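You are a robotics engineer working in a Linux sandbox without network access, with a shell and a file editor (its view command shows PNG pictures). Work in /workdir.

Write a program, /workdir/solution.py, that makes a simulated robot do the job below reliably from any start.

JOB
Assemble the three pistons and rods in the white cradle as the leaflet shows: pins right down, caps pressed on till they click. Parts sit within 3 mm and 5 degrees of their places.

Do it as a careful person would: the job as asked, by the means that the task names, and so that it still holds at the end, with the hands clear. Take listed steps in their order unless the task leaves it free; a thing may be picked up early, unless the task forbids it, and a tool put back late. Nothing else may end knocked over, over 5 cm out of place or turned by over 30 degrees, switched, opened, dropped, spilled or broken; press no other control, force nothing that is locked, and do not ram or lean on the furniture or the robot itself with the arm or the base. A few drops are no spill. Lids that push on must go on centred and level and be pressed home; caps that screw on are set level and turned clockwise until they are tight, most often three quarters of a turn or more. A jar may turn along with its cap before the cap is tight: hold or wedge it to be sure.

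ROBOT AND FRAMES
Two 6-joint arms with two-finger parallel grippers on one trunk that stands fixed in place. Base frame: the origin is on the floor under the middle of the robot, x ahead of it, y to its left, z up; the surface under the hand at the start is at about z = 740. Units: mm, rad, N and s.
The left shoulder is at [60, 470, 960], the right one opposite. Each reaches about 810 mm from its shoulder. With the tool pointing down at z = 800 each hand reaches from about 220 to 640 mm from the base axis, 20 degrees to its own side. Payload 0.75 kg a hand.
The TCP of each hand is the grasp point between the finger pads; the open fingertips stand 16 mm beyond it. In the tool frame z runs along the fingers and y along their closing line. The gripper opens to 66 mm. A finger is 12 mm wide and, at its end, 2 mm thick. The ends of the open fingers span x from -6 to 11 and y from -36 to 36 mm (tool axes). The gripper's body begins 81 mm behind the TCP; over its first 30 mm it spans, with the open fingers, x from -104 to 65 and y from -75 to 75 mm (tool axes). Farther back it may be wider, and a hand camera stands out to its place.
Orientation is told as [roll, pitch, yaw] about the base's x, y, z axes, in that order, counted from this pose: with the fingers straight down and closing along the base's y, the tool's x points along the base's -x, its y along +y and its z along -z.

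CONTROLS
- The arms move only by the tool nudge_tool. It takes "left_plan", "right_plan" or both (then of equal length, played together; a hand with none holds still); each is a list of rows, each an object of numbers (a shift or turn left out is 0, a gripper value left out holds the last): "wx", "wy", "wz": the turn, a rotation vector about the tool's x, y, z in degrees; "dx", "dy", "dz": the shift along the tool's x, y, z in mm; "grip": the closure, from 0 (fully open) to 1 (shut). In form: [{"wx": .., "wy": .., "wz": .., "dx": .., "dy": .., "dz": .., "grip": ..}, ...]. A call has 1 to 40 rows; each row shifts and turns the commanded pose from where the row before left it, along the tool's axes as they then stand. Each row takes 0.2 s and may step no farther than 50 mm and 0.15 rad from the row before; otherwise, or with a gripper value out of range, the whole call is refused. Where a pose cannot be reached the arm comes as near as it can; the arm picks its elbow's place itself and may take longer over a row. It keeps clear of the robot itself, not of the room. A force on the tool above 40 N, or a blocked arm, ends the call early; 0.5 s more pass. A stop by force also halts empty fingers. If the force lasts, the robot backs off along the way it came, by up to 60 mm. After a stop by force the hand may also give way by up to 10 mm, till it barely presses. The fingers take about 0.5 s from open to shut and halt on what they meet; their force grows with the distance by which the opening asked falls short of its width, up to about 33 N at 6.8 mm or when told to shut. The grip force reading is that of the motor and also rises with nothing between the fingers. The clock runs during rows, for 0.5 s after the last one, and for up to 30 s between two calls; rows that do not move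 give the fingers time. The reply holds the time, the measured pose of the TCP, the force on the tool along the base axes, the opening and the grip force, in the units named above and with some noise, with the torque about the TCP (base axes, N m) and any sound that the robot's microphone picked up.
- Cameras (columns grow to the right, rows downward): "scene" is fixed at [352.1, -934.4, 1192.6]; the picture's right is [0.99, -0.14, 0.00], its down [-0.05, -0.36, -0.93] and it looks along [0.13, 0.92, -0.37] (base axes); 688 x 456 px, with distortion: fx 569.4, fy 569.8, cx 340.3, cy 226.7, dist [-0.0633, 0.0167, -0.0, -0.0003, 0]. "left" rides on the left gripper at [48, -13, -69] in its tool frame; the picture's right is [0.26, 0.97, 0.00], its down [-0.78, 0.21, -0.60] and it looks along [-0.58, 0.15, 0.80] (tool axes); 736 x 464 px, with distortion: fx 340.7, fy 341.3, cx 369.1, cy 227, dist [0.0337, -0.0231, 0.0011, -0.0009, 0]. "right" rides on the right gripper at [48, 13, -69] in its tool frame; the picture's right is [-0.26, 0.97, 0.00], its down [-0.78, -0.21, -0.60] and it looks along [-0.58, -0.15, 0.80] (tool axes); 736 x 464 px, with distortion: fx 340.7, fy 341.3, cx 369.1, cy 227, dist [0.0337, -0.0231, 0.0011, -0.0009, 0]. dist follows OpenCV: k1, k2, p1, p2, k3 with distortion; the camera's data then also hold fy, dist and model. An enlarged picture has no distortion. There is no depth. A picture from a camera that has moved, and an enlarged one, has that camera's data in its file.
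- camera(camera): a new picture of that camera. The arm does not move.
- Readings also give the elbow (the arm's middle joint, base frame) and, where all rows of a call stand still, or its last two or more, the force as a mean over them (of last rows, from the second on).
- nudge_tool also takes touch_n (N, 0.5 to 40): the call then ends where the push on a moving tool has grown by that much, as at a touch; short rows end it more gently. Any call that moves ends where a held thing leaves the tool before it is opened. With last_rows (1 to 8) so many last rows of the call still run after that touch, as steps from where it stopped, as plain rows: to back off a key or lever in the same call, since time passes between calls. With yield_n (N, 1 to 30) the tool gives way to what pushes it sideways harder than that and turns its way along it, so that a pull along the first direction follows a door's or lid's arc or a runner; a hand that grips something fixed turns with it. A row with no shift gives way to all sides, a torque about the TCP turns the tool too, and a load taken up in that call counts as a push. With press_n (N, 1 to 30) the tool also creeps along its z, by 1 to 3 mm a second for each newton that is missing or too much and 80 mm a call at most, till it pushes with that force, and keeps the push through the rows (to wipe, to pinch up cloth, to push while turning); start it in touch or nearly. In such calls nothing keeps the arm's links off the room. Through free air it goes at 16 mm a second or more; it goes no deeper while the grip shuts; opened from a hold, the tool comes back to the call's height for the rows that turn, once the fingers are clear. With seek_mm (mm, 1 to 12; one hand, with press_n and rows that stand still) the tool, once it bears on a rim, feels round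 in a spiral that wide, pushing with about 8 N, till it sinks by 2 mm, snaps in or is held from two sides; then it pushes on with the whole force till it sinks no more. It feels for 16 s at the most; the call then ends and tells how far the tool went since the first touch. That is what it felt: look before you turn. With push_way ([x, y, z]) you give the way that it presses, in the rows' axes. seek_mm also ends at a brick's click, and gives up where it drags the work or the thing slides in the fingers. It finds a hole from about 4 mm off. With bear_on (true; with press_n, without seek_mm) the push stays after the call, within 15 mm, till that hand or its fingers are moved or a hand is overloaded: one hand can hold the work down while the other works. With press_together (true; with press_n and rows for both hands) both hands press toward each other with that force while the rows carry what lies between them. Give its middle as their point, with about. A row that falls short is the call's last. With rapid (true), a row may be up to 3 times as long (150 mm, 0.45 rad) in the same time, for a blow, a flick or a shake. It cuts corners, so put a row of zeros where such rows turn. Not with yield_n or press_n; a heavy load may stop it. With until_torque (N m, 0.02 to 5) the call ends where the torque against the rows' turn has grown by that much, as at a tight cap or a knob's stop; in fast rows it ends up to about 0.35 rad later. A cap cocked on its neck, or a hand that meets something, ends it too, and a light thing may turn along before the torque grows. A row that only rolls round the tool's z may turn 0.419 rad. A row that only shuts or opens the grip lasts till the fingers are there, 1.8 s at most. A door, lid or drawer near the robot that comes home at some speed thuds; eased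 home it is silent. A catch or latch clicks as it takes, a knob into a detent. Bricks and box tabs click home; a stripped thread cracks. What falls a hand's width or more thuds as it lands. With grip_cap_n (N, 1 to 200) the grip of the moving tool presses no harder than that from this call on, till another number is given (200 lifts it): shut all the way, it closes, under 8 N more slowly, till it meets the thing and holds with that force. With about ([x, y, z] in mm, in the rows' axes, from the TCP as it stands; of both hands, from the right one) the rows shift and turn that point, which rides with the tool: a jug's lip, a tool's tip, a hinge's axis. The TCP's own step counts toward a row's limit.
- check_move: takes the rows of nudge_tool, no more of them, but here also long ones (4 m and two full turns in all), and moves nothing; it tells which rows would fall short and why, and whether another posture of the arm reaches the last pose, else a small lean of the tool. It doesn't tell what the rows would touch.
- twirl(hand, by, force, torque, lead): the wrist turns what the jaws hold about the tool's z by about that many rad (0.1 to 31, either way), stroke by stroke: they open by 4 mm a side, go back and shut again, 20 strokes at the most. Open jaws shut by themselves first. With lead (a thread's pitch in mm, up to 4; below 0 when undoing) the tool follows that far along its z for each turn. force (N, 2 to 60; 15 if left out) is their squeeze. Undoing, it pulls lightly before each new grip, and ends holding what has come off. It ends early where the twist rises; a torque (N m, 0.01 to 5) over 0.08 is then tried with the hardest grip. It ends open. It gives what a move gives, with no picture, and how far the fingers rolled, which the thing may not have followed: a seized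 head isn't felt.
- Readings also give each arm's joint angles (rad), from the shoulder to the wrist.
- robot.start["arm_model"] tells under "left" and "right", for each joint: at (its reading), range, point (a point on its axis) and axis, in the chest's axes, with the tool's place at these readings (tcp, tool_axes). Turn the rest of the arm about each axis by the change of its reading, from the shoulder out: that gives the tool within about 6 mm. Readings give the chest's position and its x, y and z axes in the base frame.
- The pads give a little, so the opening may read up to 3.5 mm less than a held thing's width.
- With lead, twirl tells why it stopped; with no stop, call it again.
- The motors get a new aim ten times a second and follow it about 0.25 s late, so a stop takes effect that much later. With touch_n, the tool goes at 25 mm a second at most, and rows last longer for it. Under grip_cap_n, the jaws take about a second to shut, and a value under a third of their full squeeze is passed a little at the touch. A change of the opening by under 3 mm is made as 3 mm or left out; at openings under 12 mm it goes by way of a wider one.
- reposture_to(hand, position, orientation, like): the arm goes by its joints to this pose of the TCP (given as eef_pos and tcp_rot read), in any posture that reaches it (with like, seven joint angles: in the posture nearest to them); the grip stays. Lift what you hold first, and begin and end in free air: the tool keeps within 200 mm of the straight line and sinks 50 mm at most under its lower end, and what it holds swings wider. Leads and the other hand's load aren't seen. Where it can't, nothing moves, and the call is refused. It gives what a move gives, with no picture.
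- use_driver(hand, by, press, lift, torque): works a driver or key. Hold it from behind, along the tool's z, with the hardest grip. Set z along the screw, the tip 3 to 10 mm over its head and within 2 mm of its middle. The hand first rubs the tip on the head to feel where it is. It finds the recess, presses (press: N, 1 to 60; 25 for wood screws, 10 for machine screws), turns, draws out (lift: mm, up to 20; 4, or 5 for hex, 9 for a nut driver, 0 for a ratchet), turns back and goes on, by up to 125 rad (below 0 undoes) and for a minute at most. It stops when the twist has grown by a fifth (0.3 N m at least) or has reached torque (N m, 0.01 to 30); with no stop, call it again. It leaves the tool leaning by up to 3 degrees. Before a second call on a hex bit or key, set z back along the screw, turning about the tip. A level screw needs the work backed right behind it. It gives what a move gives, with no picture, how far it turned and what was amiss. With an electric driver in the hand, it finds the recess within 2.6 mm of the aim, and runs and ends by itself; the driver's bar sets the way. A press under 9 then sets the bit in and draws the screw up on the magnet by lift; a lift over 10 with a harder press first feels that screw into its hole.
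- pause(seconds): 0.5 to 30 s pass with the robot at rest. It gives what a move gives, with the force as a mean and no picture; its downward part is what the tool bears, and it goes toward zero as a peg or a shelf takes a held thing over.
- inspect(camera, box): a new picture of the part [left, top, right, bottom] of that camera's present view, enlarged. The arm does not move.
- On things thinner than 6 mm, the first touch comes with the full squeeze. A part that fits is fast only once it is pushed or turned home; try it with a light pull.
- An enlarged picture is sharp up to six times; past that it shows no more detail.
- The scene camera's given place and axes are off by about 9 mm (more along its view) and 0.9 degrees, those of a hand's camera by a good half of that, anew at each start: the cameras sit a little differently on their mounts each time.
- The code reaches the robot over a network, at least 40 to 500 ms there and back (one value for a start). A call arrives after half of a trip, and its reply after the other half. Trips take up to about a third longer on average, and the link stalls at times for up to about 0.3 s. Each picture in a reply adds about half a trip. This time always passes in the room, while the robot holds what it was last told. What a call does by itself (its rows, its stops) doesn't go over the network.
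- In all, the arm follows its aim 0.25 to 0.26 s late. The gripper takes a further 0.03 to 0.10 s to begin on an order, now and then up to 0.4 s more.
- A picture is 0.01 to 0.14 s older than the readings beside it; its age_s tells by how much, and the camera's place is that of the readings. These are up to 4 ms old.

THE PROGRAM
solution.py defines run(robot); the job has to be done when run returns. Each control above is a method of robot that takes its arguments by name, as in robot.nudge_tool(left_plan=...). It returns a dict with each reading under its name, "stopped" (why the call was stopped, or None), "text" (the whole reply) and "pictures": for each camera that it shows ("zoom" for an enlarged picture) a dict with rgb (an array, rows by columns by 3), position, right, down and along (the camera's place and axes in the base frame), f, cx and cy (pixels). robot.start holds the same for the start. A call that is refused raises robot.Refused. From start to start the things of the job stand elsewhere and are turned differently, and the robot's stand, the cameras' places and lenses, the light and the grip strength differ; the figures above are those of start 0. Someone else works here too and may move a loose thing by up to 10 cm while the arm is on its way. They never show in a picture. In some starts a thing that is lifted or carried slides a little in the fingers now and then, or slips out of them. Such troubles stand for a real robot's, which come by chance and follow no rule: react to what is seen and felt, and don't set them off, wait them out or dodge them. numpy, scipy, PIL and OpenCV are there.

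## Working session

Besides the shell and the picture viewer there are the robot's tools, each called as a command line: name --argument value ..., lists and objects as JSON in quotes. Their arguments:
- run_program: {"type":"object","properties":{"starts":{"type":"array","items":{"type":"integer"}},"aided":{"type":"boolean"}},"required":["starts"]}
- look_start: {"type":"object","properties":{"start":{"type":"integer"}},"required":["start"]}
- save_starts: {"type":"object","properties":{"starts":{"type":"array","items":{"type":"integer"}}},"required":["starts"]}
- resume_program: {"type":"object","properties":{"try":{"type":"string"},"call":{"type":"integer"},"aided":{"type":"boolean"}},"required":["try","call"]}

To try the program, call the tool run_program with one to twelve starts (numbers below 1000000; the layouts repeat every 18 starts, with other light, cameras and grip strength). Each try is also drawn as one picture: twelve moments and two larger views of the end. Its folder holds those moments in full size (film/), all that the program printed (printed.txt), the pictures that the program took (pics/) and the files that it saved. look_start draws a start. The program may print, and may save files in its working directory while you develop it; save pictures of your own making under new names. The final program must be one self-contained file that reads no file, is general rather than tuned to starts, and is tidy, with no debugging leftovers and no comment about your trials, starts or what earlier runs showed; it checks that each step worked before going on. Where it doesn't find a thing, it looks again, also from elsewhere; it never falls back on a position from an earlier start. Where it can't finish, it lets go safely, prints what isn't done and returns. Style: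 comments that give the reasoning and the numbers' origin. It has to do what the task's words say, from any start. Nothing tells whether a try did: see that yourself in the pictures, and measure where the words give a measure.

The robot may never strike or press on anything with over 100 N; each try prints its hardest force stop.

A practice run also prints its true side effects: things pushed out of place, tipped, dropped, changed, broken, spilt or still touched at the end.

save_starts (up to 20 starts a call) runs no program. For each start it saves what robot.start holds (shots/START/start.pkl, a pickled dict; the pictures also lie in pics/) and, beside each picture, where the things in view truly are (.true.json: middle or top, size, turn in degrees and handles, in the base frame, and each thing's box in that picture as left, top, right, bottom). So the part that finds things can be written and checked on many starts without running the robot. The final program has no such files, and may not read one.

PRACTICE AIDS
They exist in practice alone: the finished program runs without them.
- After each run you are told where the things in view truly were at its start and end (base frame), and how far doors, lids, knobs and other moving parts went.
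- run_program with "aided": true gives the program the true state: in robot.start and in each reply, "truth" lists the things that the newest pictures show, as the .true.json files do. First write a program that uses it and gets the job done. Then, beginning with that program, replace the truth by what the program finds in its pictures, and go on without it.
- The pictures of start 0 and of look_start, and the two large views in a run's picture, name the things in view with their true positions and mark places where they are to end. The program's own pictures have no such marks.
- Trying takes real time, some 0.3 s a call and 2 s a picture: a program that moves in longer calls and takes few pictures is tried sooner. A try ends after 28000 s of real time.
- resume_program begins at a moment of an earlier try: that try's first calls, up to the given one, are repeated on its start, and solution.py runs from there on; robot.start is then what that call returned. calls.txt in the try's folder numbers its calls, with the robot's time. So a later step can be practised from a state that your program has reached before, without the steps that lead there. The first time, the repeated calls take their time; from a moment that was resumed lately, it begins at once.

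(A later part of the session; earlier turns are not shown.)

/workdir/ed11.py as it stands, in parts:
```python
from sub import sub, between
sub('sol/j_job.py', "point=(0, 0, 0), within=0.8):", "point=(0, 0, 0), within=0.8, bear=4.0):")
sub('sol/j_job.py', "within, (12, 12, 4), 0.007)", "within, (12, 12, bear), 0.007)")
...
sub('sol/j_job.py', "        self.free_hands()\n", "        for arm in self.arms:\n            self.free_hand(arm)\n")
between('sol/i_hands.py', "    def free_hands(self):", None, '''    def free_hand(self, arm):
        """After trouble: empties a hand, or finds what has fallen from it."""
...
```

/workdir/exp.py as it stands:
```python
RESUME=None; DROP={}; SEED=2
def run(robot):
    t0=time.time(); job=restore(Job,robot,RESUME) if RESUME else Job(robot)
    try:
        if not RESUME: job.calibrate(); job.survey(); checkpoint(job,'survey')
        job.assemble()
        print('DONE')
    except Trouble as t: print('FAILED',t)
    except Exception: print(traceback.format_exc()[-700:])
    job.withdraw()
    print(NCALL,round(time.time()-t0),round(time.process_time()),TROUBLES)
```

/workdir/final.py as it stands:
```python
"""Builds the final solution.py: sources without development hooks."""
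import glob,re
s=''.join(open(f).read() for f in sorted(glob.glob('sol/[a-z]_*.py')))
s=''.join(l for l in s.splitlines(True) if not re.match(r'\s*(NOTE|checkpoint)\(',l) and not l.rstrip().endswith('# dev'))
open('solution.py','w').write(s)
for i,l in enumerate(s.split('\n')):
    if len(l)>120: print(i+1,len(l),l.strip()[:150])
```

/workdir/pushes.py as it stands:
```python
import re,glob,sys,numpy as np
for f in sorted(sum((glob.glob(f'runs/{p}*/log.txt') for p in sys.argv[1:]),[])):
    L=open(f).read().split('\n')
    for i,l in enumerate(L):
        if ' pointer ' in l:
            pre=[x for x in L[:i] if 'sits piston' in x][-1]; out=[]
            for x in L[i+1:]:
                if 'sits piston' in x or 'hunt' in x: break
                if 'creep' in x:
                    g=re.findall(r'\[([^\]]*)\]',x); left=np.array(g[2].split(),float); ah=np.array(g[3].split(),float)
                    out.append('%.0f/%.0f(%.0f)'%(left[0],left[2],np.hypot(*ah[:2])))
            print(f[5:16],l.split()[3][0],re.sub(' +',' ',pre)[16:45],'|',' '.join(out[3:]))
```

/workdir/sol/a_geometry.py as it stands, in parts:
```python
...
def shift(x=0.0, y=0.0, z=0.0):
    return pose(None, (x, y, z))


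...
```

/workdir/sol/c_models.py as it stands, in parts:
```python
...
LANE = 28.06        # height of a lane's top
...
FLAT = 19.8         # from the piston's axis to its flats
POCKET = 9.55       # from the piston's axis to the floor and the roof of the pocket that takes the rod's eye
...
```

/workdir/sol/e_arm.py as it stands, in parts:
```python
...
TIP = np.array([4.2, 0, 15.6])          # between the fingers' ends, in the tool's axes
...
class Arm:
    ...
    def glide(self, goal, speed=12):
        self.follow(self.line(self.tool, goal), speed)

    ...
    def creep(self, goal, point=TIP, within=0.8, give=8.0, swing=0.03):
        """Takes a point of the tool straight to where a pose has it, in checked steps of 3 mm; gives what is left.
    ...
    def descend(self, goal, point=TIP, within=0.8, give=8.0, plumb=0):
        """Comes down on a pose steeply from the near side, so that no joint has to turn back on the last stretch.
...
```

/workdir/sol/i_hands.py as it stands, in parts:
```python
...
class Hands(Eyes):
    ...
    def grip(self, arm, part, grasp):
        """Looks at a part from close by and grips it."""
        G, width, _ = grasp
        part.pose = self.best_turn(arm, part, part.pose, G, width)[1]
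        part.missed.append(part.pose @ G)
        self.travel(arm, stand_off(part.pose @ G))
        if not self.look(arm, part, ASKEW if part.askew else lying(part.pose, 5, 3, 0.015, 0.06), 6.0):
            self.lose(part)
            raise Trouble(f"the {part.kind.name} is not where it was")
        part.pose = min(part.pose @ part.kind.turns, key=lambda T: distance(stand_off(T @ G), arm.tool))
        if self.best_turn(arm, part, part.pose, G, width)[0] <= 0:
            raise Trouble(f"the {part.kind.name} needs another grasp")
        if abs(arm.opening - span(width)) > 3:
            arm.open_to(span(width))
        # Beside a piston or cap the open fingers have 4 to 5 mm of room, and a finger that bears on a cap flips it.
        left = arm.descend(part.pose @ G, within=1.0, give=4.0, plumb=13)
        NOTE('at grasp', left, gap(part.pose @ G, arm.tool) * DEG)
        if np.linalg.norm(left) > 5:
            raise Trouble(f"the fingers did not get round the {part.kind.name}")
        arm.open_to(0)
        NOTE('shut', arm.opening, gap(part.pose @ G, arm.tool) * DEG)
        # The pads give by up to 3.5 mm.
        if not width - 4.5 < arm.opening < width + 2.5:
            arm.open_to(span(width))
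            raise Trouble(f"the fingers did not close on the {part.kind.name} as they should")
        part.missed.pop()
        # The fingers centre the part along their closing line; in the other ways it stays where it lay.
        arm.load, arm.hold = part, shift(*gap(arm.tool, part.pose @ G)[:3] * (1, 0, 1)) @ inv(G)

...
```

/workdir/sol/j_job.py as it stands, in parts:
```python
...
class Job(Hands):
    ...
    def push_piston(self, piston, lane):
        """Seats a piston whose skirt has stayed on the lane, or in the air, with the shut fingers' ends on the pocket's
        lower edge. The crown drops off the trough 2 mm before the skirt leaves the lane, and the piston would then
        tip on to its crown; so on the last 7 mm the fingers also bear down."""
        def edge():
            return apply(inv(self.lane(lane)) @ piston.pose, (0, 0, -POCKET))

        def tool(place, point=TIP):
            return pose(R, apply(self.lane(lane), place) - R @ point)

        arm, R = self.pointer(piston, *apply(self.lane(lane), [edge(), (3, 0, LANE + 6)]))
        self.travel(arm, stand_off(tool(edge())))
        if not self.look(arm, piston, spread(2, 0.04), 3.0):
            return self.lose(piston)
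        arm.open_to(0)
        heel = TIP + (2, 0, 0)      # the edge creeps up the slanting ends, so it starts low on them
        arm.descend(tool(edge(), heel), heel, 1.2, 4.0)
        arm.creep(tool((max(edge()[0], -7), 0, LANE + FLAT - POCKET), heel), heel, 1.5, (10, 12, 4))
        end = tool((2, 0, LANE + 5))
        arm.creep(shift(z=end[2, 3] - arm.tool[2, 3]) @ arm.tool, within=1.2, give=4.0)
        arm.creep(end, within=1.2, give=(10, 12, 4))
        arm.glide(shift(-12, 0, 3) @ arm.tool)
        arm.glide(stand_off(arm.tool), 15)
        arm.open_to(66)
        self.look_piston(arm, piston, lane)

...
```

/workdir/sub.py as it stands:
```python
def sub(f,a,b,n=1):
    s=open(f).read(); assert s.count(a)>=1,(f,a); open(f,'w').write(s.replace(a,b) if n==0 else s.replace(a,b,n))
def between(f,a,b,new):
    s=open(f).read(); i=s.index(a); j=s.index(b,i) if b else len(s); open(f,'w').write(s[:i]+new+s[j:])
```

```bash
cd /workdir && python3 - <<'E'
from sub import *
sub('sol/i_hands.py','within=1.0, give=4.0, plumb=13','within=1.0, plumb=13')
f='sol/j_job.py'
between(f,'        """Seats a piston whose skirt','        def edge','''        """Seats a piston whose skirt has stayed on the lane, or in the air.

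        The crown drops off the trough 2 mm before the skirt leaves the lane, and a level push would then tip the
        piston on to its crown. So the shut fingers push with their slanting ends on the pocket's lower edge, which
        also holds it down, and they keep to its height till it is in, lest they slide off.
        """
''')
between(f,'        heel = TIP','        arm.glide(shift(-12','''        arm.descend(tool(edge() + (0.7, 0, 0.7)), within=1.2, give=5.0)
        arm.creep(tool((3, 0, LANE + FLAT - POCKET)), within=1.2, give=(10, 12, 5))
        arm.creep(shift(z=tool((2, 0, LANE + 5))[2, 3] - arm.tool[2, 3]) @ arm.tool, within=1.2, give=7.0)
''')
sub(f,"def tool(place, point=TIP):","def tool(place):"); sub(f,"place) - R @ point)","place) - R @ TIP)")
sub('pushes.py',"f[5:16]","f[5:17]"); sub('pushes.py',"if 'sits piston' in x or 'hunt' in x: break","if 'sits piston' in x or 'hunt' in x: out.append(re.sub(' +',' ',x)[19:60]); break")
E
python3 final.py; ./mk.sh dev.py exp.py; W=150 ./lg.sh 047_start130 490 523 | grep -v "look\|creep"; W=150 ./lg.sh 047_start128 400 419 | grep -v "creep"|cut -c1-130;  W=150 ./lg.sh 047_start128 98 113 | grep -v "creep"|cut -c1-130
```

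```text
[491] sits rod 0 [ 1.74 0.87 0.01 -0.01 -0.02 0.6 ]
[491] plan rod 0 0.7 right x 42 z -2 lean 40 roll 0 [-82.8 0.1 36.4] [0. 0. 0.]
[504] at grasp [-0.8 -0.96 1.05] [-0.06 0.84 1.39 -0.18 0.16 -0.14]
[505] shut 18.9 [-0.62 0.62 1.46 -0.16 0.04 0.17]
[507] hold [37.9 0.2 11.8] [ 179.8 39.4 -179.9]
[507] rod0 [ 0.5 0.99 2. -0.14 -0.97 0.27]
[515] rod [ 0.82 1.41 2.12 -0.06 -1.08 0.35]
[520] sits rod 0 [ 1.75 1.67 0.03 -0.01 -0.02 0.48]
[520] plan rod 0 0.7 right x 42 z -2 lean 40 roll 0 [-82.6 0.1 36.4] [0. 0. 0.]
[412] look rod share 0.27 shown 626 [ 512.1 -131.9 777.1] [ 0.5 -1.7 2.3] moved [-0.1 0.24 -1.8 -0.3 -0.9 0.58]
[412] look piston share 0.81 shown 1004 [ 606.6 -129.2 777.6] [ 0.7 -0.1 1.4] moved [ 0. -0.04 0. -0.01 0.01 0. ]
[412] look rod share 0.21 shown 640 [ 515.5 -119. 792.6] [-0.6 11.1 -8.4] moved [ 3.89 13.2 13.45 -0.49 11.78 -10.2 ]
[412] look piston share 0.80 shown 1035 [ 606.6 -129.2 777.6] [ 0.7 -0.1 1.4] moved [ 0.05 -0.01 0.01 0. 0.03 -0.01]
[412] look rod share 0.26 shown 643 [ 517.6 -131. 773.5] [ -0.4 -13.7 4.2] moved [ 5.4 0.86 -5.55 -0.91 -12.92 2.53]
[412] look piston share 0.78 shown 813 [ 606.6 -129.2 777.6] [ 0.7 -0.1 1.4] moved [ 0.03 -0.03 0.01 0.01 0.02 -0. ]
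[412] look rod share 0.17 shown 632 [ 518.9 -118.2 794.2] [11.9 11.5 -8.7] moved [ 7.35 13.96 14.97 11.93 11. -11.75]
[412] look piston share 0.80 shown 1027 [ 606.6 -129.2 777.6] [ 0.7 -0.1 1.4] moved [0.05 0.01 0.01 0. 0.02 0. ]
[412] look rod share 0.40 shown 573 [ 515.5 -130.5 762.6] [ -0.5 -22.3 3.6] moved [ 3.14 1.29 -16.43 -0.94 -21.51 1.9 ]
[412] look piston share 0.81 shown 646 [ 606.6 -129.2 777.6] [ 0.7 -0.1 1.4] moved [ 0.04 -0.05 0.01 0.01 0.03 -0.01]
[412] look rod share 0.22 shown 704 [ 515.1 -117.3 789.4] [-10.8 9.5 -10.2] moved [ 3.57 14.89 10.2 -10.64 11.29 -11.01]
[412] look piston share 0.79 shown 1031 [ 606.6 -129.2 777.6] [ 0.7 -0.1 1.4] moved [ 0.09 -0.01 0.02 0.01 0.03 -0.01]
[412] look rod share 0.18 shown 635 [ 517.8 -135.2 765.1] [ -8.3 -25. -7.8] moved [ 5.34 -3.45 -13.87 -11.14 -23.59 -10.96]
[412] look piston share 0.66 shown 693 [ 606.6 -129. 777.6] [ 0.7 -0.1 1.4] moved [ 0.09 0.19 -0. -0.01 0.01 0.02]
[412] TROUBLE the rod has slid in the fingers
[416] look rod share 0.83 shown 671 [ 507.4 -132.2 777.4] [1.4 0.2 1.8] moved [-4.74 0.03 -1.5 0.53 0.93 0.01]
[416] sits rod -1 [-15.86 0.28 1.01 1.36 -0.05 -0.23]
[416] plan rod -1 0.95 right x 42 z -2 lean 15 roll 0 [-83.3 -89.8 36.4] [0. 0. 0.]
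[419] look rod share 0.88 shown 938 [ 507.2 -132.1 777.1] [-0.2 -0.3 1.5] moved [ 0.06 0.19 -0.49 -1.7 -0.42 -0.32]
[102] look piston share 0.77 shown 1946 [447.8 -45.7 788.5] [ 0. -15.2 1.4] moved [ 0.05 0.17 0.59 0.2 -0.44 0.65]
[108] at grasp [ 0.59 -0.12 -1.04] [-0.95 0.22 -0.88 0.15 0.8 -0.54]
[109] shut 57.1 [-1.24 0.55 -0.49 0.08 0.57 -0.24]
[111] look piston share 0.35 shown 433 [448. -42.6 823.6] [ -1. -14.4 3. ] moved [ 0.47 1.35 1.13 -0.8 -0.02 1.69]
[111] look piston share 0.42 shown 397 [450.4 -31.6 826.1] [ 0.1 4.8 -8.6] moved [ 3.68 12.32 2.88 -0.91 19.12 -9.94]
[111] look piston share 0.28 shown 875 [453. -37.4 813. ] [ 11.1 -23.9 0.9] moved [ 2.81 6.36 -10.41 10.79 -9.44 0.62]
[111] look piston share 0.37 shown 835 [446.4 -30. 841.9] [11.9 9.1 -5.2] moved [ 3.79 14.08 19.2 11.24 22.74 -8.94]
[111] look piston share 0.28 shown 870 [450.2 -36.6 812.3] [ 3.9 -23.7 -11.4] moved [ -0.11 7.23 -10.4 -0.42 -9.65 -11.62]
[111] look piston share 0.34 shown 776 [445.8 -51.2 838.4] [-10.8 5.2 -1.6] moved [ 1.82 -7.13 16.18 -11.1 19.82 -1.02]
[111] look piston share 0.24 shown 918 [450.8 -42.8 812.2] [ 23.8 -24.3 -2.4] moved [ 0.33 1.07 -10.59 22.29 -10.41 -1.3 ]
[111] TROUBLE the piston has slid in the fingers
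[112] TEXT ['stopped in row 1 (right hand): the held thing left the tool; the commanded pose is now the measured one']
[113] TROUBLE the right arm was stopped: stopped in row 1 (right hand): the held thing left the tool; the commanded pose is now th
```

```bash
cd /workdir && ls && wc -l sol/*.py && cat mk.sh && cat final.py && cat exp.py | head -40
```

```text
caps.py
cr.pkl
cr2.pkl
dev.py
dimfit.py
dry.py
ed1.py
ed10.py
ed11.py
ed2.py
ed3.py
ed4.py
ed5.py
ed6.py
ed7.py
ed8.py
ed9.py
exp.py
exp2.py
fg.pkl
final.py
geo.py
grasps.py
holes.pkl
holes2.pkl
holes3.pkl
kin0.pkl
kin11.pkl
kin4.pkl
lab.py
lab2.py
layouts.pkl
lg.sh
log.pkl
m.png
mk.sh
mont.py
parts.pkl
pics
pics.py
pins.pkl
pushes.py
recal.py
rods.py
runs
shots
sim.py
sol
sol_bak1
sol_bak2
sol_bak3
sol_bak4
sol_bak5
sol_bak6
solution.py
src
start0
sub.py
t1.py
t10.py
t11.py
t12.py
t13.py
t14.py
t15.py
t16.py
t17.py
t18.py
t2.py
t20.py
t21.py
t22.py
t3.py
t30.py
t31.py
t32.py
t33.py
t34.py
t35.py
t36.py
t37.py
t38.py
t39.py
t4.py
t40.py
t41.py
t42.py
t43.py
t44.py
t45.py
t46.py
t47.py
t48.py
t5.py
t50.py
t6.py
t7.py
t8.py
t9.py
viz
   162 sol/a_geometry.py
   128 sol/b_shapes.py
    99 sol/c_models.py
   249 sol/d_vision.py
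   270 sol/e_arm.py
   234 sol/f_cell.py
   109 sol/g_kinds.py
   276 sol/h_eyes.py
   179 sol/i_hands.py
   383 sol/j_job.py
    14 sol/z_run.py
  2103 total
#!/bin/bash
# mk.sh [extra files]: builds solution.py
cd /workdir; cat sol/[a-y]_*.py "$@" > solution.py; python3 -c "import solution"
"""Builds the final solution.py: sources without development hooks."""
import glob,re
s=''.join(open(f).read() for f in sorted(glob.glob('sol/[a-z]_*.py')))
s=''.join(l for l in s.splitlines(True) if not re.match(r'\s*(NOTE|checkpoint)\(',l) and not l.rstrip().endswith('# dev'))
open('solution.py','w').write(s)
for i,l in enumerate(s.split('\n')):
    if len(l)>120: print(i+1,len(l),l.strip()[:150])
RESUME=None; DROP={}; SEED=2
def run(robot):
    t0=time.time(); job=restore(Job,robot,RESUME) if RESUME else Job(robot)
    try:
        if not RESUME: job.calibrate(); job.survey(); checkpoint(job,'survey')
        job.assemble()
        print('DONE')
    except Trouble as t: print('FAILED',t)
    except Exception: print(traceback.format_exc()[-700:])
    job.withdraw()
    print(NCALL,round(time.time()-t0),round(time.process_time()),TROUBLES)
```

```bash
cd /workdir && cat sol/j_job.py
```

```text
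# -------------------------------------------------------------------------------------------------------------- the job

EYE = np.array([SPAN, 0, 0])     # in a rod's axes


class Job(Hands):
    """The four ways of joining, the checks on them, and their order. The lanes are 1, 0 and -1 from left to right."""

    def member(self, kind, lane):
        return next(p for p in self.parts if p.kind is kind and p.lane == lane)

    def home(self, kind, lane):
        """Where a part is to end. Each goes by the one before it, since these have some play in the cradle."""
        T = self.lane(lane) @ kind.home
        if kind is CAPS:
            rod = inv(T) @ self.member(RODS, lane).pose
            return T @ pose(rz(heading(rod)), (*rod[:2, 3], 0))
        if kind is not PISTONS:
            bore = apply(inv(T) @ self.member(PISTONS, lane).pose, (BORE, 0, 0))
            T = T @ shift(*(bore - EYE * (kind is RODS))[:2])
        return T

    def error(self, part, lane):
        """The twist from a part's home to where it is; for a rod, that of its eye."""
        point = shift(*EYE * (part.kind is RODS))
        home = self.home(part.kind, lane) @ point
        errors = [gap(home, part.pose @ turn @ point) for turn in part.kind.turns]
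        return min(errors, key=lambda x: np.linalg.norm(x[3:]))

    def sits(self, part, lane):
        """Well within the job's 3 mm and 5 degrees; a rod's eye also within what the pin's chamfer takes up."""
        x = self.error(part, lane) * spread(1, (1, 1, part.kind is not PINS))
        NOTE('sits', part.kind.name, lane, x * DEG)
        return (np.linalg.norm(x[:2]) < (1.9 if part.kind is RODS else 2.5) and abs(x[2]) < 2
                and np.linalg.norm(x[3:]) < 0.06 and not part.unsure and (part.clicked or part.kind is not CAPS))

    def engaged(self, part, lane):
        """Whether a part is so far in the one before it that it can't be lifted off, or has no need to be."""
        x = self.error(part, lane)
        lo, hi = {PISTONS: ((-30, -6, 1), (6, 6, 16)), RODS: ((-45, -14, -5), (15, 14, 8)),
                  PINS: ((-4, -4, -5), (4, 4, 34)), CAPS: ((-19, -12, -5), (5, 12, 14))}[part.kind]
        return ((x[:3] > lo) & (x[:3] < hi)).all() and np.linalg.norm(x[3:] * (1, 0.6, 1)) < 0.25

    # ---------------------------------------------------------------------------------------------------------- pistons

    def seat_piston(self, arm, lane):
        """The piston has 1.5 mm of room between the lane's end and the stop, so it goes down along the stop."""
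        piston = arm.load
        at = shift(z=-12) @ self.bring(arm, lambda: shift(z=12) @ self.home(PISTONS, lane), 22)()
        against, centre = at @ shift(0.4), apply(arm.hold, PISTONS.centre)
        # 12.5 mm over the seat the skirt is still above the lane, and the crown is already before the stop.
        arm.descend(shift(z=12.5) @ against @ inv(arm.hold), centre)
        NOTE('over', gap(at, piston.pose) * DEG)
        # At the middle seat the shoulder may come to its limit; the piston then slides down the rest by itself.
        height = next((z for z in range(-1, 12) if arm.ease(shift(z=z) @ against @ inv(arm.hold)) > 0.2), 12)
        arm.creep(shift(z=height) @ against @ inv(arm.hold), centre, 1.2, 8.0)
        NOTE('down', height, gap(at, piston.pose) * DEG)
        self.let_go(arm)
        self.look_piston(arm, piston, lane)

    def push_piston(self, piston, lane):
        """Seats a piston whose skirt has stayed on the lane, or in the air.

        The crown drops off the trough 2 mm before the skirt leaves the lane, and a level push would then tip the
        piston on to its crown. So the shut fingers push with their slanting ends on the pocket's lower edge, which
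        also holds it down, and they keep to its height till it is in, lest they slide off.
        """
        def edge():
            return apply(inv(self.lane(lane)) @ piston.pose, (0, 0, -POCKET))

        def tool(place):
            return pose(R, apply(self.lane(lane), place) - R @ TIP)

        arm, R = self.pointer(piston, *apply(self.lane(lane), [edge(), (3, 0, LANE + 6)]))
        self.travel(arm, stand_off(tool(edge())))
        if not self.look(arm, piston, spread(2, 0.04), 3.0):
            return self.lose(piston)
        arm.open_to(0)
        arm.descend(tool(edge() + (0.7, 0, 0.7)), within=1.2, give=5.0)
        arm.creep(tool((3, 0, LANE + FLAT - POCKET)), within=1.2, give=(10, 12, 5))
        arm.creep(shift(z=tool((2, 0, LANE + 5))[2, 3] - arm.tool[2, 3]) @ arm.tool, within=1.2, give=7.0)
        arm.glide(shift(-12, 0, 3) @ arm.tool)
        arm.glide(stand_off(arm.tool), 15)
        arm.open_to(66)
        self.look_piston(arm, piston, lane)

    def look_piston(self, arm, piston, lane):
        """It may be in its seat, where it was let go, or tipped forward over the trough's far edge."""
        held, piston.pose = piston.pose, self.home(PISTONS, lane)
        perched = [piston.pose @ shift(32, 0, up - FLAT) @ pose(ry(tilt)) @ shift(-33, 0, FLAT)
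                   for tilt in (0, 0.15, 0.3) for up in (2, 9)]
        if not self.look(arm, piston, spread(2, 0.05), 3.0, guesses=[held, *perched]):
            self.lose(piston)

    def pointer(self, part, first, last):
        """The arm and the tool's axes for taking the shut fingers' corner from one place to another, as nearly in
        line with the lanes as the arm reaches with ease."""
        best, bodies = (-np.inf, None, None), self.things(but=part)
        for arm, turn, tilt in itertools.product(self.arms, np.arange(0, 0.8, 0.1), np.arange(0.5, 0.95, 0.05)):
            R = lean(heading(self.cradle.pose) - turn * arm.side, tilt)
            A, B = (pose(R, place - R @ CORNER) for place in (first, last))
            ease, skin = min(arm.ease(A), arm.ease(B), 0.7), arm.hand(0)[1].skin
            marks = ease - 0.5 * turn - 0.3 * abs(tilt - 0.8) + first[1] * arm.side / 2000
            if ease > 0.22 and marks > best[0] and self.clearance(B, skin[skin[:, 2] < -20], bodies) > 4:
                best = marks, arm, R
        if best[1] is None:
            raise Trouble("no hand can push there")
        NOTE('pointer', best[0], best[1].name, pp(pose(best[2] @ DOWN)))
        return best[1:]

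    # ---------------------------------------------------------------------------------------------------- rods and caps

    def lay(self, arm, lane, back):
        """Lowers the load between a lane's lips, which are 3.4 mm high, some way back from its place."""
        at = self.bring(arm, lambda: self.lane(lane) @ arm.load.kind.home @ shift(-back), 26)()
        self.lower(arm, at, 0, 4)

    def skimming(self, arm, at):
        """The tool pose that holds the load at a pose on a lane, barely clear of it."""
        return shift(z=0.4) @ min(at @ arm.load.kind.turns, key=lambda T: distance(T, arm.load.pose)) @ inv(arm.hold)

    def slide(self, arm, at, point=(0, 0, 0), within=0.8, bear=4.0):
        """Slides the load along its lane, whose lips leave 1.2 mm on either side: 11 mrad over a rod's length."""
        arm.creep(self.skimming(arm, at), apply(arm.hold, point), within, (12, 12, bear), 0.007)

    def look_flat(self, arm, part, beside):
        """Measures a rod or cap that has been left on a lane. A low view tells little of how far along it is."""
        held, T = part.pose, inv(self.cradle.pose) @ part.pose
        part.pose = self.cradle.pose @ pose(rz(heading(T)) @ FLIP[int(T[2, 2] < 0)], (*T[:2, 3], LANE + HALF))
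        if arm.slant(part.pose) > 0.8:
            self.face(arm, part.middle, 0, 0.1, 190)
        if not self.look(arm, part, lying(part.pose, 1.5, 0.25, 0.003, 0.02), 2.5, [beside], [held]):
            self.lose(part)

    def lay_rod(self, arm, lane):
        """42 mm back, the eye is 8 mm clear of the piston's skirt."""
        self.lay(arm, lane, 42)
        self.slide_rod(arm, lane)

    def slide_rod(self, arm, lane):
        """Never back, as the shoulder's play would lift the eye. 1 mm past its place the eye meets the crown."""
        rod, piston = arm.load, self.member(PISTONS, lane)
        if self.error(rod, lane)[0] < -14:
            self.slide(arm, self.home(RODS, lane) @ shift(-11), EYE, 1.5)
        self.check_hold(arm, beside=[piston])
        NOTE('rod0', self.error(rod, lane) * DEG)
        # The pocket now sets the eye's height; bearing down would only make the big end bind on the lane.
        self.slide(arm, self.home(RODS, lane) @ shift(0.1), EYE, bear=0.5)
        NOTE('rod', self.error(rod, lane) * DEG)
        self.let_go(arm)
        self.look_flat(arm, rod, piston)

    def lay_cap(self, arm, lane):
        """Slides the cap most of the way on the studs, which it meets 22 mm from its place."""
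        cap, rod = arm.load, self.member(RODS, lane)
        self.lay(arm, lane, 40)
        self.slide(arm, self.home(CAPS, lane) @ shift(-31), within=1.5)
        self.check_hold(arm, beside=[rod])
        self.heard = ""
        self.slide(arm, self.home(CAPS, lane) @ shift(-6), within=1.2)
        NOTE('cap', self.error(cap, lane) * DEG)
        self.let_go(arm)
        self.look_flat(arm, cap, rod)

    def press_cap(self, cap, lane):
        """Pushes on the cap's round back with the fingers' ends, 20 mm apart so that they can't slip off sideways.

        The push goes through rod, pin and piston into the cradle's stop, and a little down, which keeps the rod
        between the lips. The arm whose shoulder is nearer to the lane's line has the shorter lever for it.
        """
        def clicked():
            cap.clicked |= "snap" in self.heard or "click" in self.heard
            return cap.clicked

        def behind(x):
            home = self.home(CAPS, lane)
            R = lean(heading(home), 0.8)
            return pose(R, apply(home, (x - 21.2, 0, 1.5)) - R @ CORNER)

        rod = self.member(RODS, lane)
        arm = min(self.arms, key=lambda a: abs(apply(inv(self.lane(lane)), shoulder(a.side))[1]))
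        self.travel(arm, stand_off(behind(-10)))
        if not self.look(arm, cap, ASKEW if cap.askew else lying(cap.pose, 1.5, 0.25, 0.01, 0.02), 3.0, [rod]):
            return self.lose(cap)
        arm.open_to(20)
        arm.descend(behind(self.error(cap, lane)[0] - 5), CORNER, 1.5)
        arm.creep(behind(0), CORNER, 1.5, (8, 12, 3), 0.015)
        with contextlib.suppress(Trouble):      # where the robot ends the push by itself, the cap may still be home
            arm.press(unit(self.home(CAPS, lane)[:3, 0] - (0, 0, 0.15)), CORNER, 36, clicked)
        arm.glide(stand_off(shift(-5) @ arm.tool), 15)
        arm.open_to(66)
        if clicked():
            cap.pose = self.home(CAPS, lane)
        self.look_flat(arm, cap, rod)

    # ------------------------------------------------------------------------------------------------------------- pins

    def insert_pin(self, arm, lane):
        """The fingers lead the pin through the piston's wall and into the rod's eye; it slides down the rest."""
        pin, piston = arm.load, self.member(PISTONS, lane)
        site = self.bring(arm, lambda: shift(z=18) @ self.home(PINS, lane), 40, [piston])
        foot = np.array([0, 0, -19 * np.sign(site()[2, 2])])

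        def left(depth=0):
            return apply(piston.pose, (BORE, 0, FLAT - depth)) - apply(arm.tool @ arm.hold, foot)

        for _ in range(4):
            arm.descend(shift(*arm.axes @ (-4.5, 0, 25)) @ site() @ inv(arm.hold), apply(arm.hold, foot), 1.5)
            self.check_hold(arm, beside=[piston])
            NOTE('pin', left() @ arm.axes, pp(pin.pose))
            arm.creep(shift(*left() + arm.axes @ (-3, 0, 1.5)) @ arm.tool, apply(arm.hold, foot), 1.0)
            if self.feel_in(arm, left):
                arm.creep(shift(*left(21)) @ arm.tool, apply(arm.hold, foot), 1.5, 9.0)
                NOTE('pin', left() @ arm.axes, pp(pin.pose))
                if left()[2] > 5:
                    self.let_go(arm)
                    return self.look_pin(arm, pin, lane)
            arm.glide(shift(z=20) @ arm.tool)
            self.check_hold(arm, 3.0, [piston])
        raise Trouble("the pin did not go into its hole")

    def feel_in(self, arm, left):
        """Sets the pin's foot down short of the hole and slides it outward, bearing lightly, till it sinks.

        Its chamfer takes up 1.5 mm, which is no more than the arm strays in two steps; sliding, it can't pass the hole.
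        """
        free = arm.ahead[2]
        for _ in range(12):
            out, side, up = left() @ arm.axes
            if up > 3 or out < -2.5:
                break
            bearing = arm.ahead[2] < free - 4
            step = np.array([0.8 * (out > 0.5 or bearing), 0.7 * side * (abs(side) > 1.1), -2.0 * (not bearing)])
            arm.step(step)
            NOTE('  feel', step, left() @ arm.axes, arm.ahead, (arm.aim - arm.read_joints()) * 1000)
        return left()[2] > 3

    def look_pin(self, arm, pin, lane):
        """Sees how far a pin stands out, by where on the hole's axis its black bore shows: from 35 degrees aside or
        more, that is a disc at least e times darker than the rim, and nothing else there comes near a fifth of that."""
        piston = self.member(PISTONS, lane)
        for turn in (None, 0, 0.5):
            pin.pose = shift(z=27) @ self.home(PINS, lane)      # the hand keeps clear of the most that it may stand out
            if turn is not None:
                self.face(arm, apply(piston.pose, (BORE, 0, FLAT)), turn, 0.6, 180)
            pin.pose = self.home(PINS, lane)
            if arm.slant(pin.pose @ shift(z=19)) > 0.7 and self.look(arm, piston, lying(piston.pose, *SEATED), 2.5):
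                top = self.home(PINS, lane) @ shift(z=19)
                shot = arm.shoot((apply(top, (0, 0, 12)), 80))
                places = [top @ shift(*play, z) for z in np.arange(-3, 32, 0.5) for play in [(0, 0), *arc(0.5, n=6)]]
                contrasts = [np.percentile((shot.tone(T, 5) - shot.tone(T, 3)).mean(1), 20) for T in places]
                NOTE('bore', max(contrasts), gap(top, places[np.argmax(contrasts)])[:3])
                if max(contrasts) > 0.45:
                    pin.pose, pin.askew = places[np.argmax(contrasts)] @ shift(z=-19), False
                    return
        self.lose(pin)

    def press_pin(self, pin, lane):
        """Pushes a pin that has stuck down with a corner of the shut fingers. If it then still stands on the rod's
        eye, 27 mm out, the rod is shifted under it."""
        top, corner = pin.middle + (0, 0, 19), np.array([7.5, 0, 15.6])
        depth = top[2] - self.home(PINS, lane)[2, 3] - 19
        pin.presses += 1
        if depth > 20 and pin.presses % 2 == 0:
            self.advance(self.member(RODS, lane), lane)
            return self.look_pin(self.nearer(top), pin, lane)
        ways = [(arm, pose(R, top - R @ corner)) for arm in self.arms
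                for R in (lean(arm.bearing(top), tilt) for tilt in np.arange(0.3, 1.1, 0.05))]
        arm, goal = max(ways, key=lambda w: min(w[0].ease(shift(z=-depth) @ w[1]), 0.35) - 0.1 * w[1][2, 2])
        self.travel(arm, shift(z=30) @ goal)
        arm.open_to(0)
        arm.descend(shift(z=1) @ goal, corner, 1.5)
        arm.creep(shift(z=-depth) @ goal, corner, 1.5, 6.0)
        arm.press(np.array([0, 0, -1.0]), corner, 28, lambda: apply(arm.tool, corner)[2] < top[2] - depth + 0.5)
        arm.glide(stand_off(arm.tool))
        arm.open_to(50)
        self.look_pin(arm, pin, lane)

    # ----------------------------------------------------------------------------------------------------- all together

    def goals(self, kind, lane):
        """Poses in which the fingers may leave a part in its lane, and what speaks against each."""
        home = self.home(kind, lane)
        if kind is PISTONS:
            return ([(shift(z=drop) @ home, drop / 40) for drop in (0, 4, 8)]
                    + [(home @ shift(-short, 0, LANE + FLAT - AXIS), 0.1 + short / 150) for short in (12, 20, 28)])
        return [(shift(z=18 * (kind is PINS)) @ home, 0)]

    def advance(self, part, lane):
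        """One step that brings a part nearer to its place."""
        kind, goals, engaged = part.kind, self.goals(part.kind, lane), self.engaged(part, lane) and not part.unsure
        if engaged and kind is not RODS:
            return {PISTONS: self.push_piston, PINS: self.press_pin, CAPS: self.press_cap}[kind](part, lane)
        if part.unsure:     # to where one of its holes looks up
            goals = [(T @ pose(R), 0) for T in self.stops(part) for R in FLIP]
        worth, arm, grasp, goal = self.plan(part, goals, [] if engaged else self.stops(part))
        if worth < 0.06 and not engaged:
            worth, arm, grasp, goal = self.plan(part, goals, self.stops(part) + self.stops(part, True))
        if worth <= 0:
            self.lose(part)     # it may lie otherwise than it seemed to
            raise Trouble(f"no hand can take the {kind.name} where it lies")
        NOTE('plan', kind.name, lane, round(worth, 2), arm.name, desc(grasp[0]), pp(inv(self.cradle.pose) @ goal))
        if engaged:
            self.grip(arm, part, grasp)
            return self.slide_rod(arm, lane)
        self.take(arm, part, grasp)
        if any(goal is T for T, _ in goals) and np.linalg.norm((goal - self.home(kind, lane))[:2, 3]) < 8:
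            {PISTONS: self.seat_piston, RODS: self.lay_rod, PINS: self.insert_pin, CAPS: self.lay_cap}[kind](arm, lane)
        else:
            self.set_down(arm, goal)

    def check(self, part):
        """Looks again at a piston or rod that was seen to sit; if it no longer does, it counts as loose."""
        lane, arm = part.lane, self.nearer(part.middle)
        self.face(arm, part.middle, 0, 0.2, 190)
        if part.kind is RODS:
            self.look_flat(arm, part, self.member(PISTONS, lane))
        else:
            self.look_piston(arm, part, lane)
        if not self.sits(part, lane):
            part.lane = None

    def to_do(self):
        """In the leaflet's order. The middle piston goes first, as it needs most room for the hand; after that the
        middle lane comes last, as its near end is where parts change hands."""
        return [(kind, lane) for kind in KINDS for lane in ((0, 1, -1) if kind is PISTONS else (1, -1, 0))
                if not any(p.kind is kind and p.lane == lane for p in self.parts)]

    def recover(self):
        """After trouble: empties the hands, finds all parts, and checks those that a falling one may have hit."""
        for arm in self.arms:
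            self.free_hand(arm)
        if self.missing():
            self.comb(self.cradle.middle)
        if self.missing():
            raise Trouble(f"a {self.missing()[0].name} is not to be found")
        falls, self.falls = self.falls, []
        for lane in (-1, 0, 1):
            # Only the last part in a lane can be knocked out of its place, and a pin or a clicked cap not even then.
            last = max((p for p in self.parts if p.lane == lane), key=lambda p: KINDS.index(p.kind), default=None)
            if last and last.kind in (PISTONS, RODS):
                if any(last.distance((*place[:2], last.middle[2])) < 45 for place in falls):
                    self.check(last)

    def work(self):
        """One step of the job: either the next part is seen to sit, or it is brought nearer to its place."""
        kind, lane = self.to_do()[0]
        home = apply(self.home(kind, lane), kind.model.middle)
        # A part that has been brought to the lane or to the middle of the table comes before all that lie to the sides.
        part = min((p for p in self.parts if p.kind is kind and p.lane is None),
                   key=lambda p: min(np.linalg.norm((p.middle - (home[0], 0.4 * home[1], 0)) * (0.3, 1, 0)),
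                                     3 * np.linalg.norm(p.middle - home) - 100))
        if part.unsure and abs(part.pose[2, 2]) > 0.4:
            self.find_clip(part)
        if self.sits(part, lane):
            part.lane, part.place = lane, inv(self.cradle.pose) @ part.pose
            checkpoint(self, f'{kind.name}{lane}')
        elif part in self.parts:
            self.advance(part, lane)

    def assemble(self):
        """Where all goes well, a part takes up to four steps and the job 20 minutes; a fallen piston may take eight
        steps more. It gives up at about five times the usual."""
        steps, last = collections.Counter(), "it does not come to sit"
        while self.to_do():
            steps[self.to_do()[0]] += 1
            if max(steps.values()) > 20 or self.reading["t"] > 90 * 60:
                raise Trouble(f"gave up on a {self.to_do()[0][0].name}: {last}")
            try:
                self.recover()
                self.work()
            except Trouble as trouble:
                last = trouble
                NOTE('TROUBLE', trouble)

    def withdraw(self):
        """Puts down whatever is still held, and takes both hands clear of the work."""
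        for arm in self.arms:
            with contextlib.suppress(Trouble):
                self.free_hand(arm)
        for arm in sorted(self.arms, key=lambda a: abs(a.tool[1, 3])):
            with contextlib.suppress(Trouble):
                self.park(arm)
```

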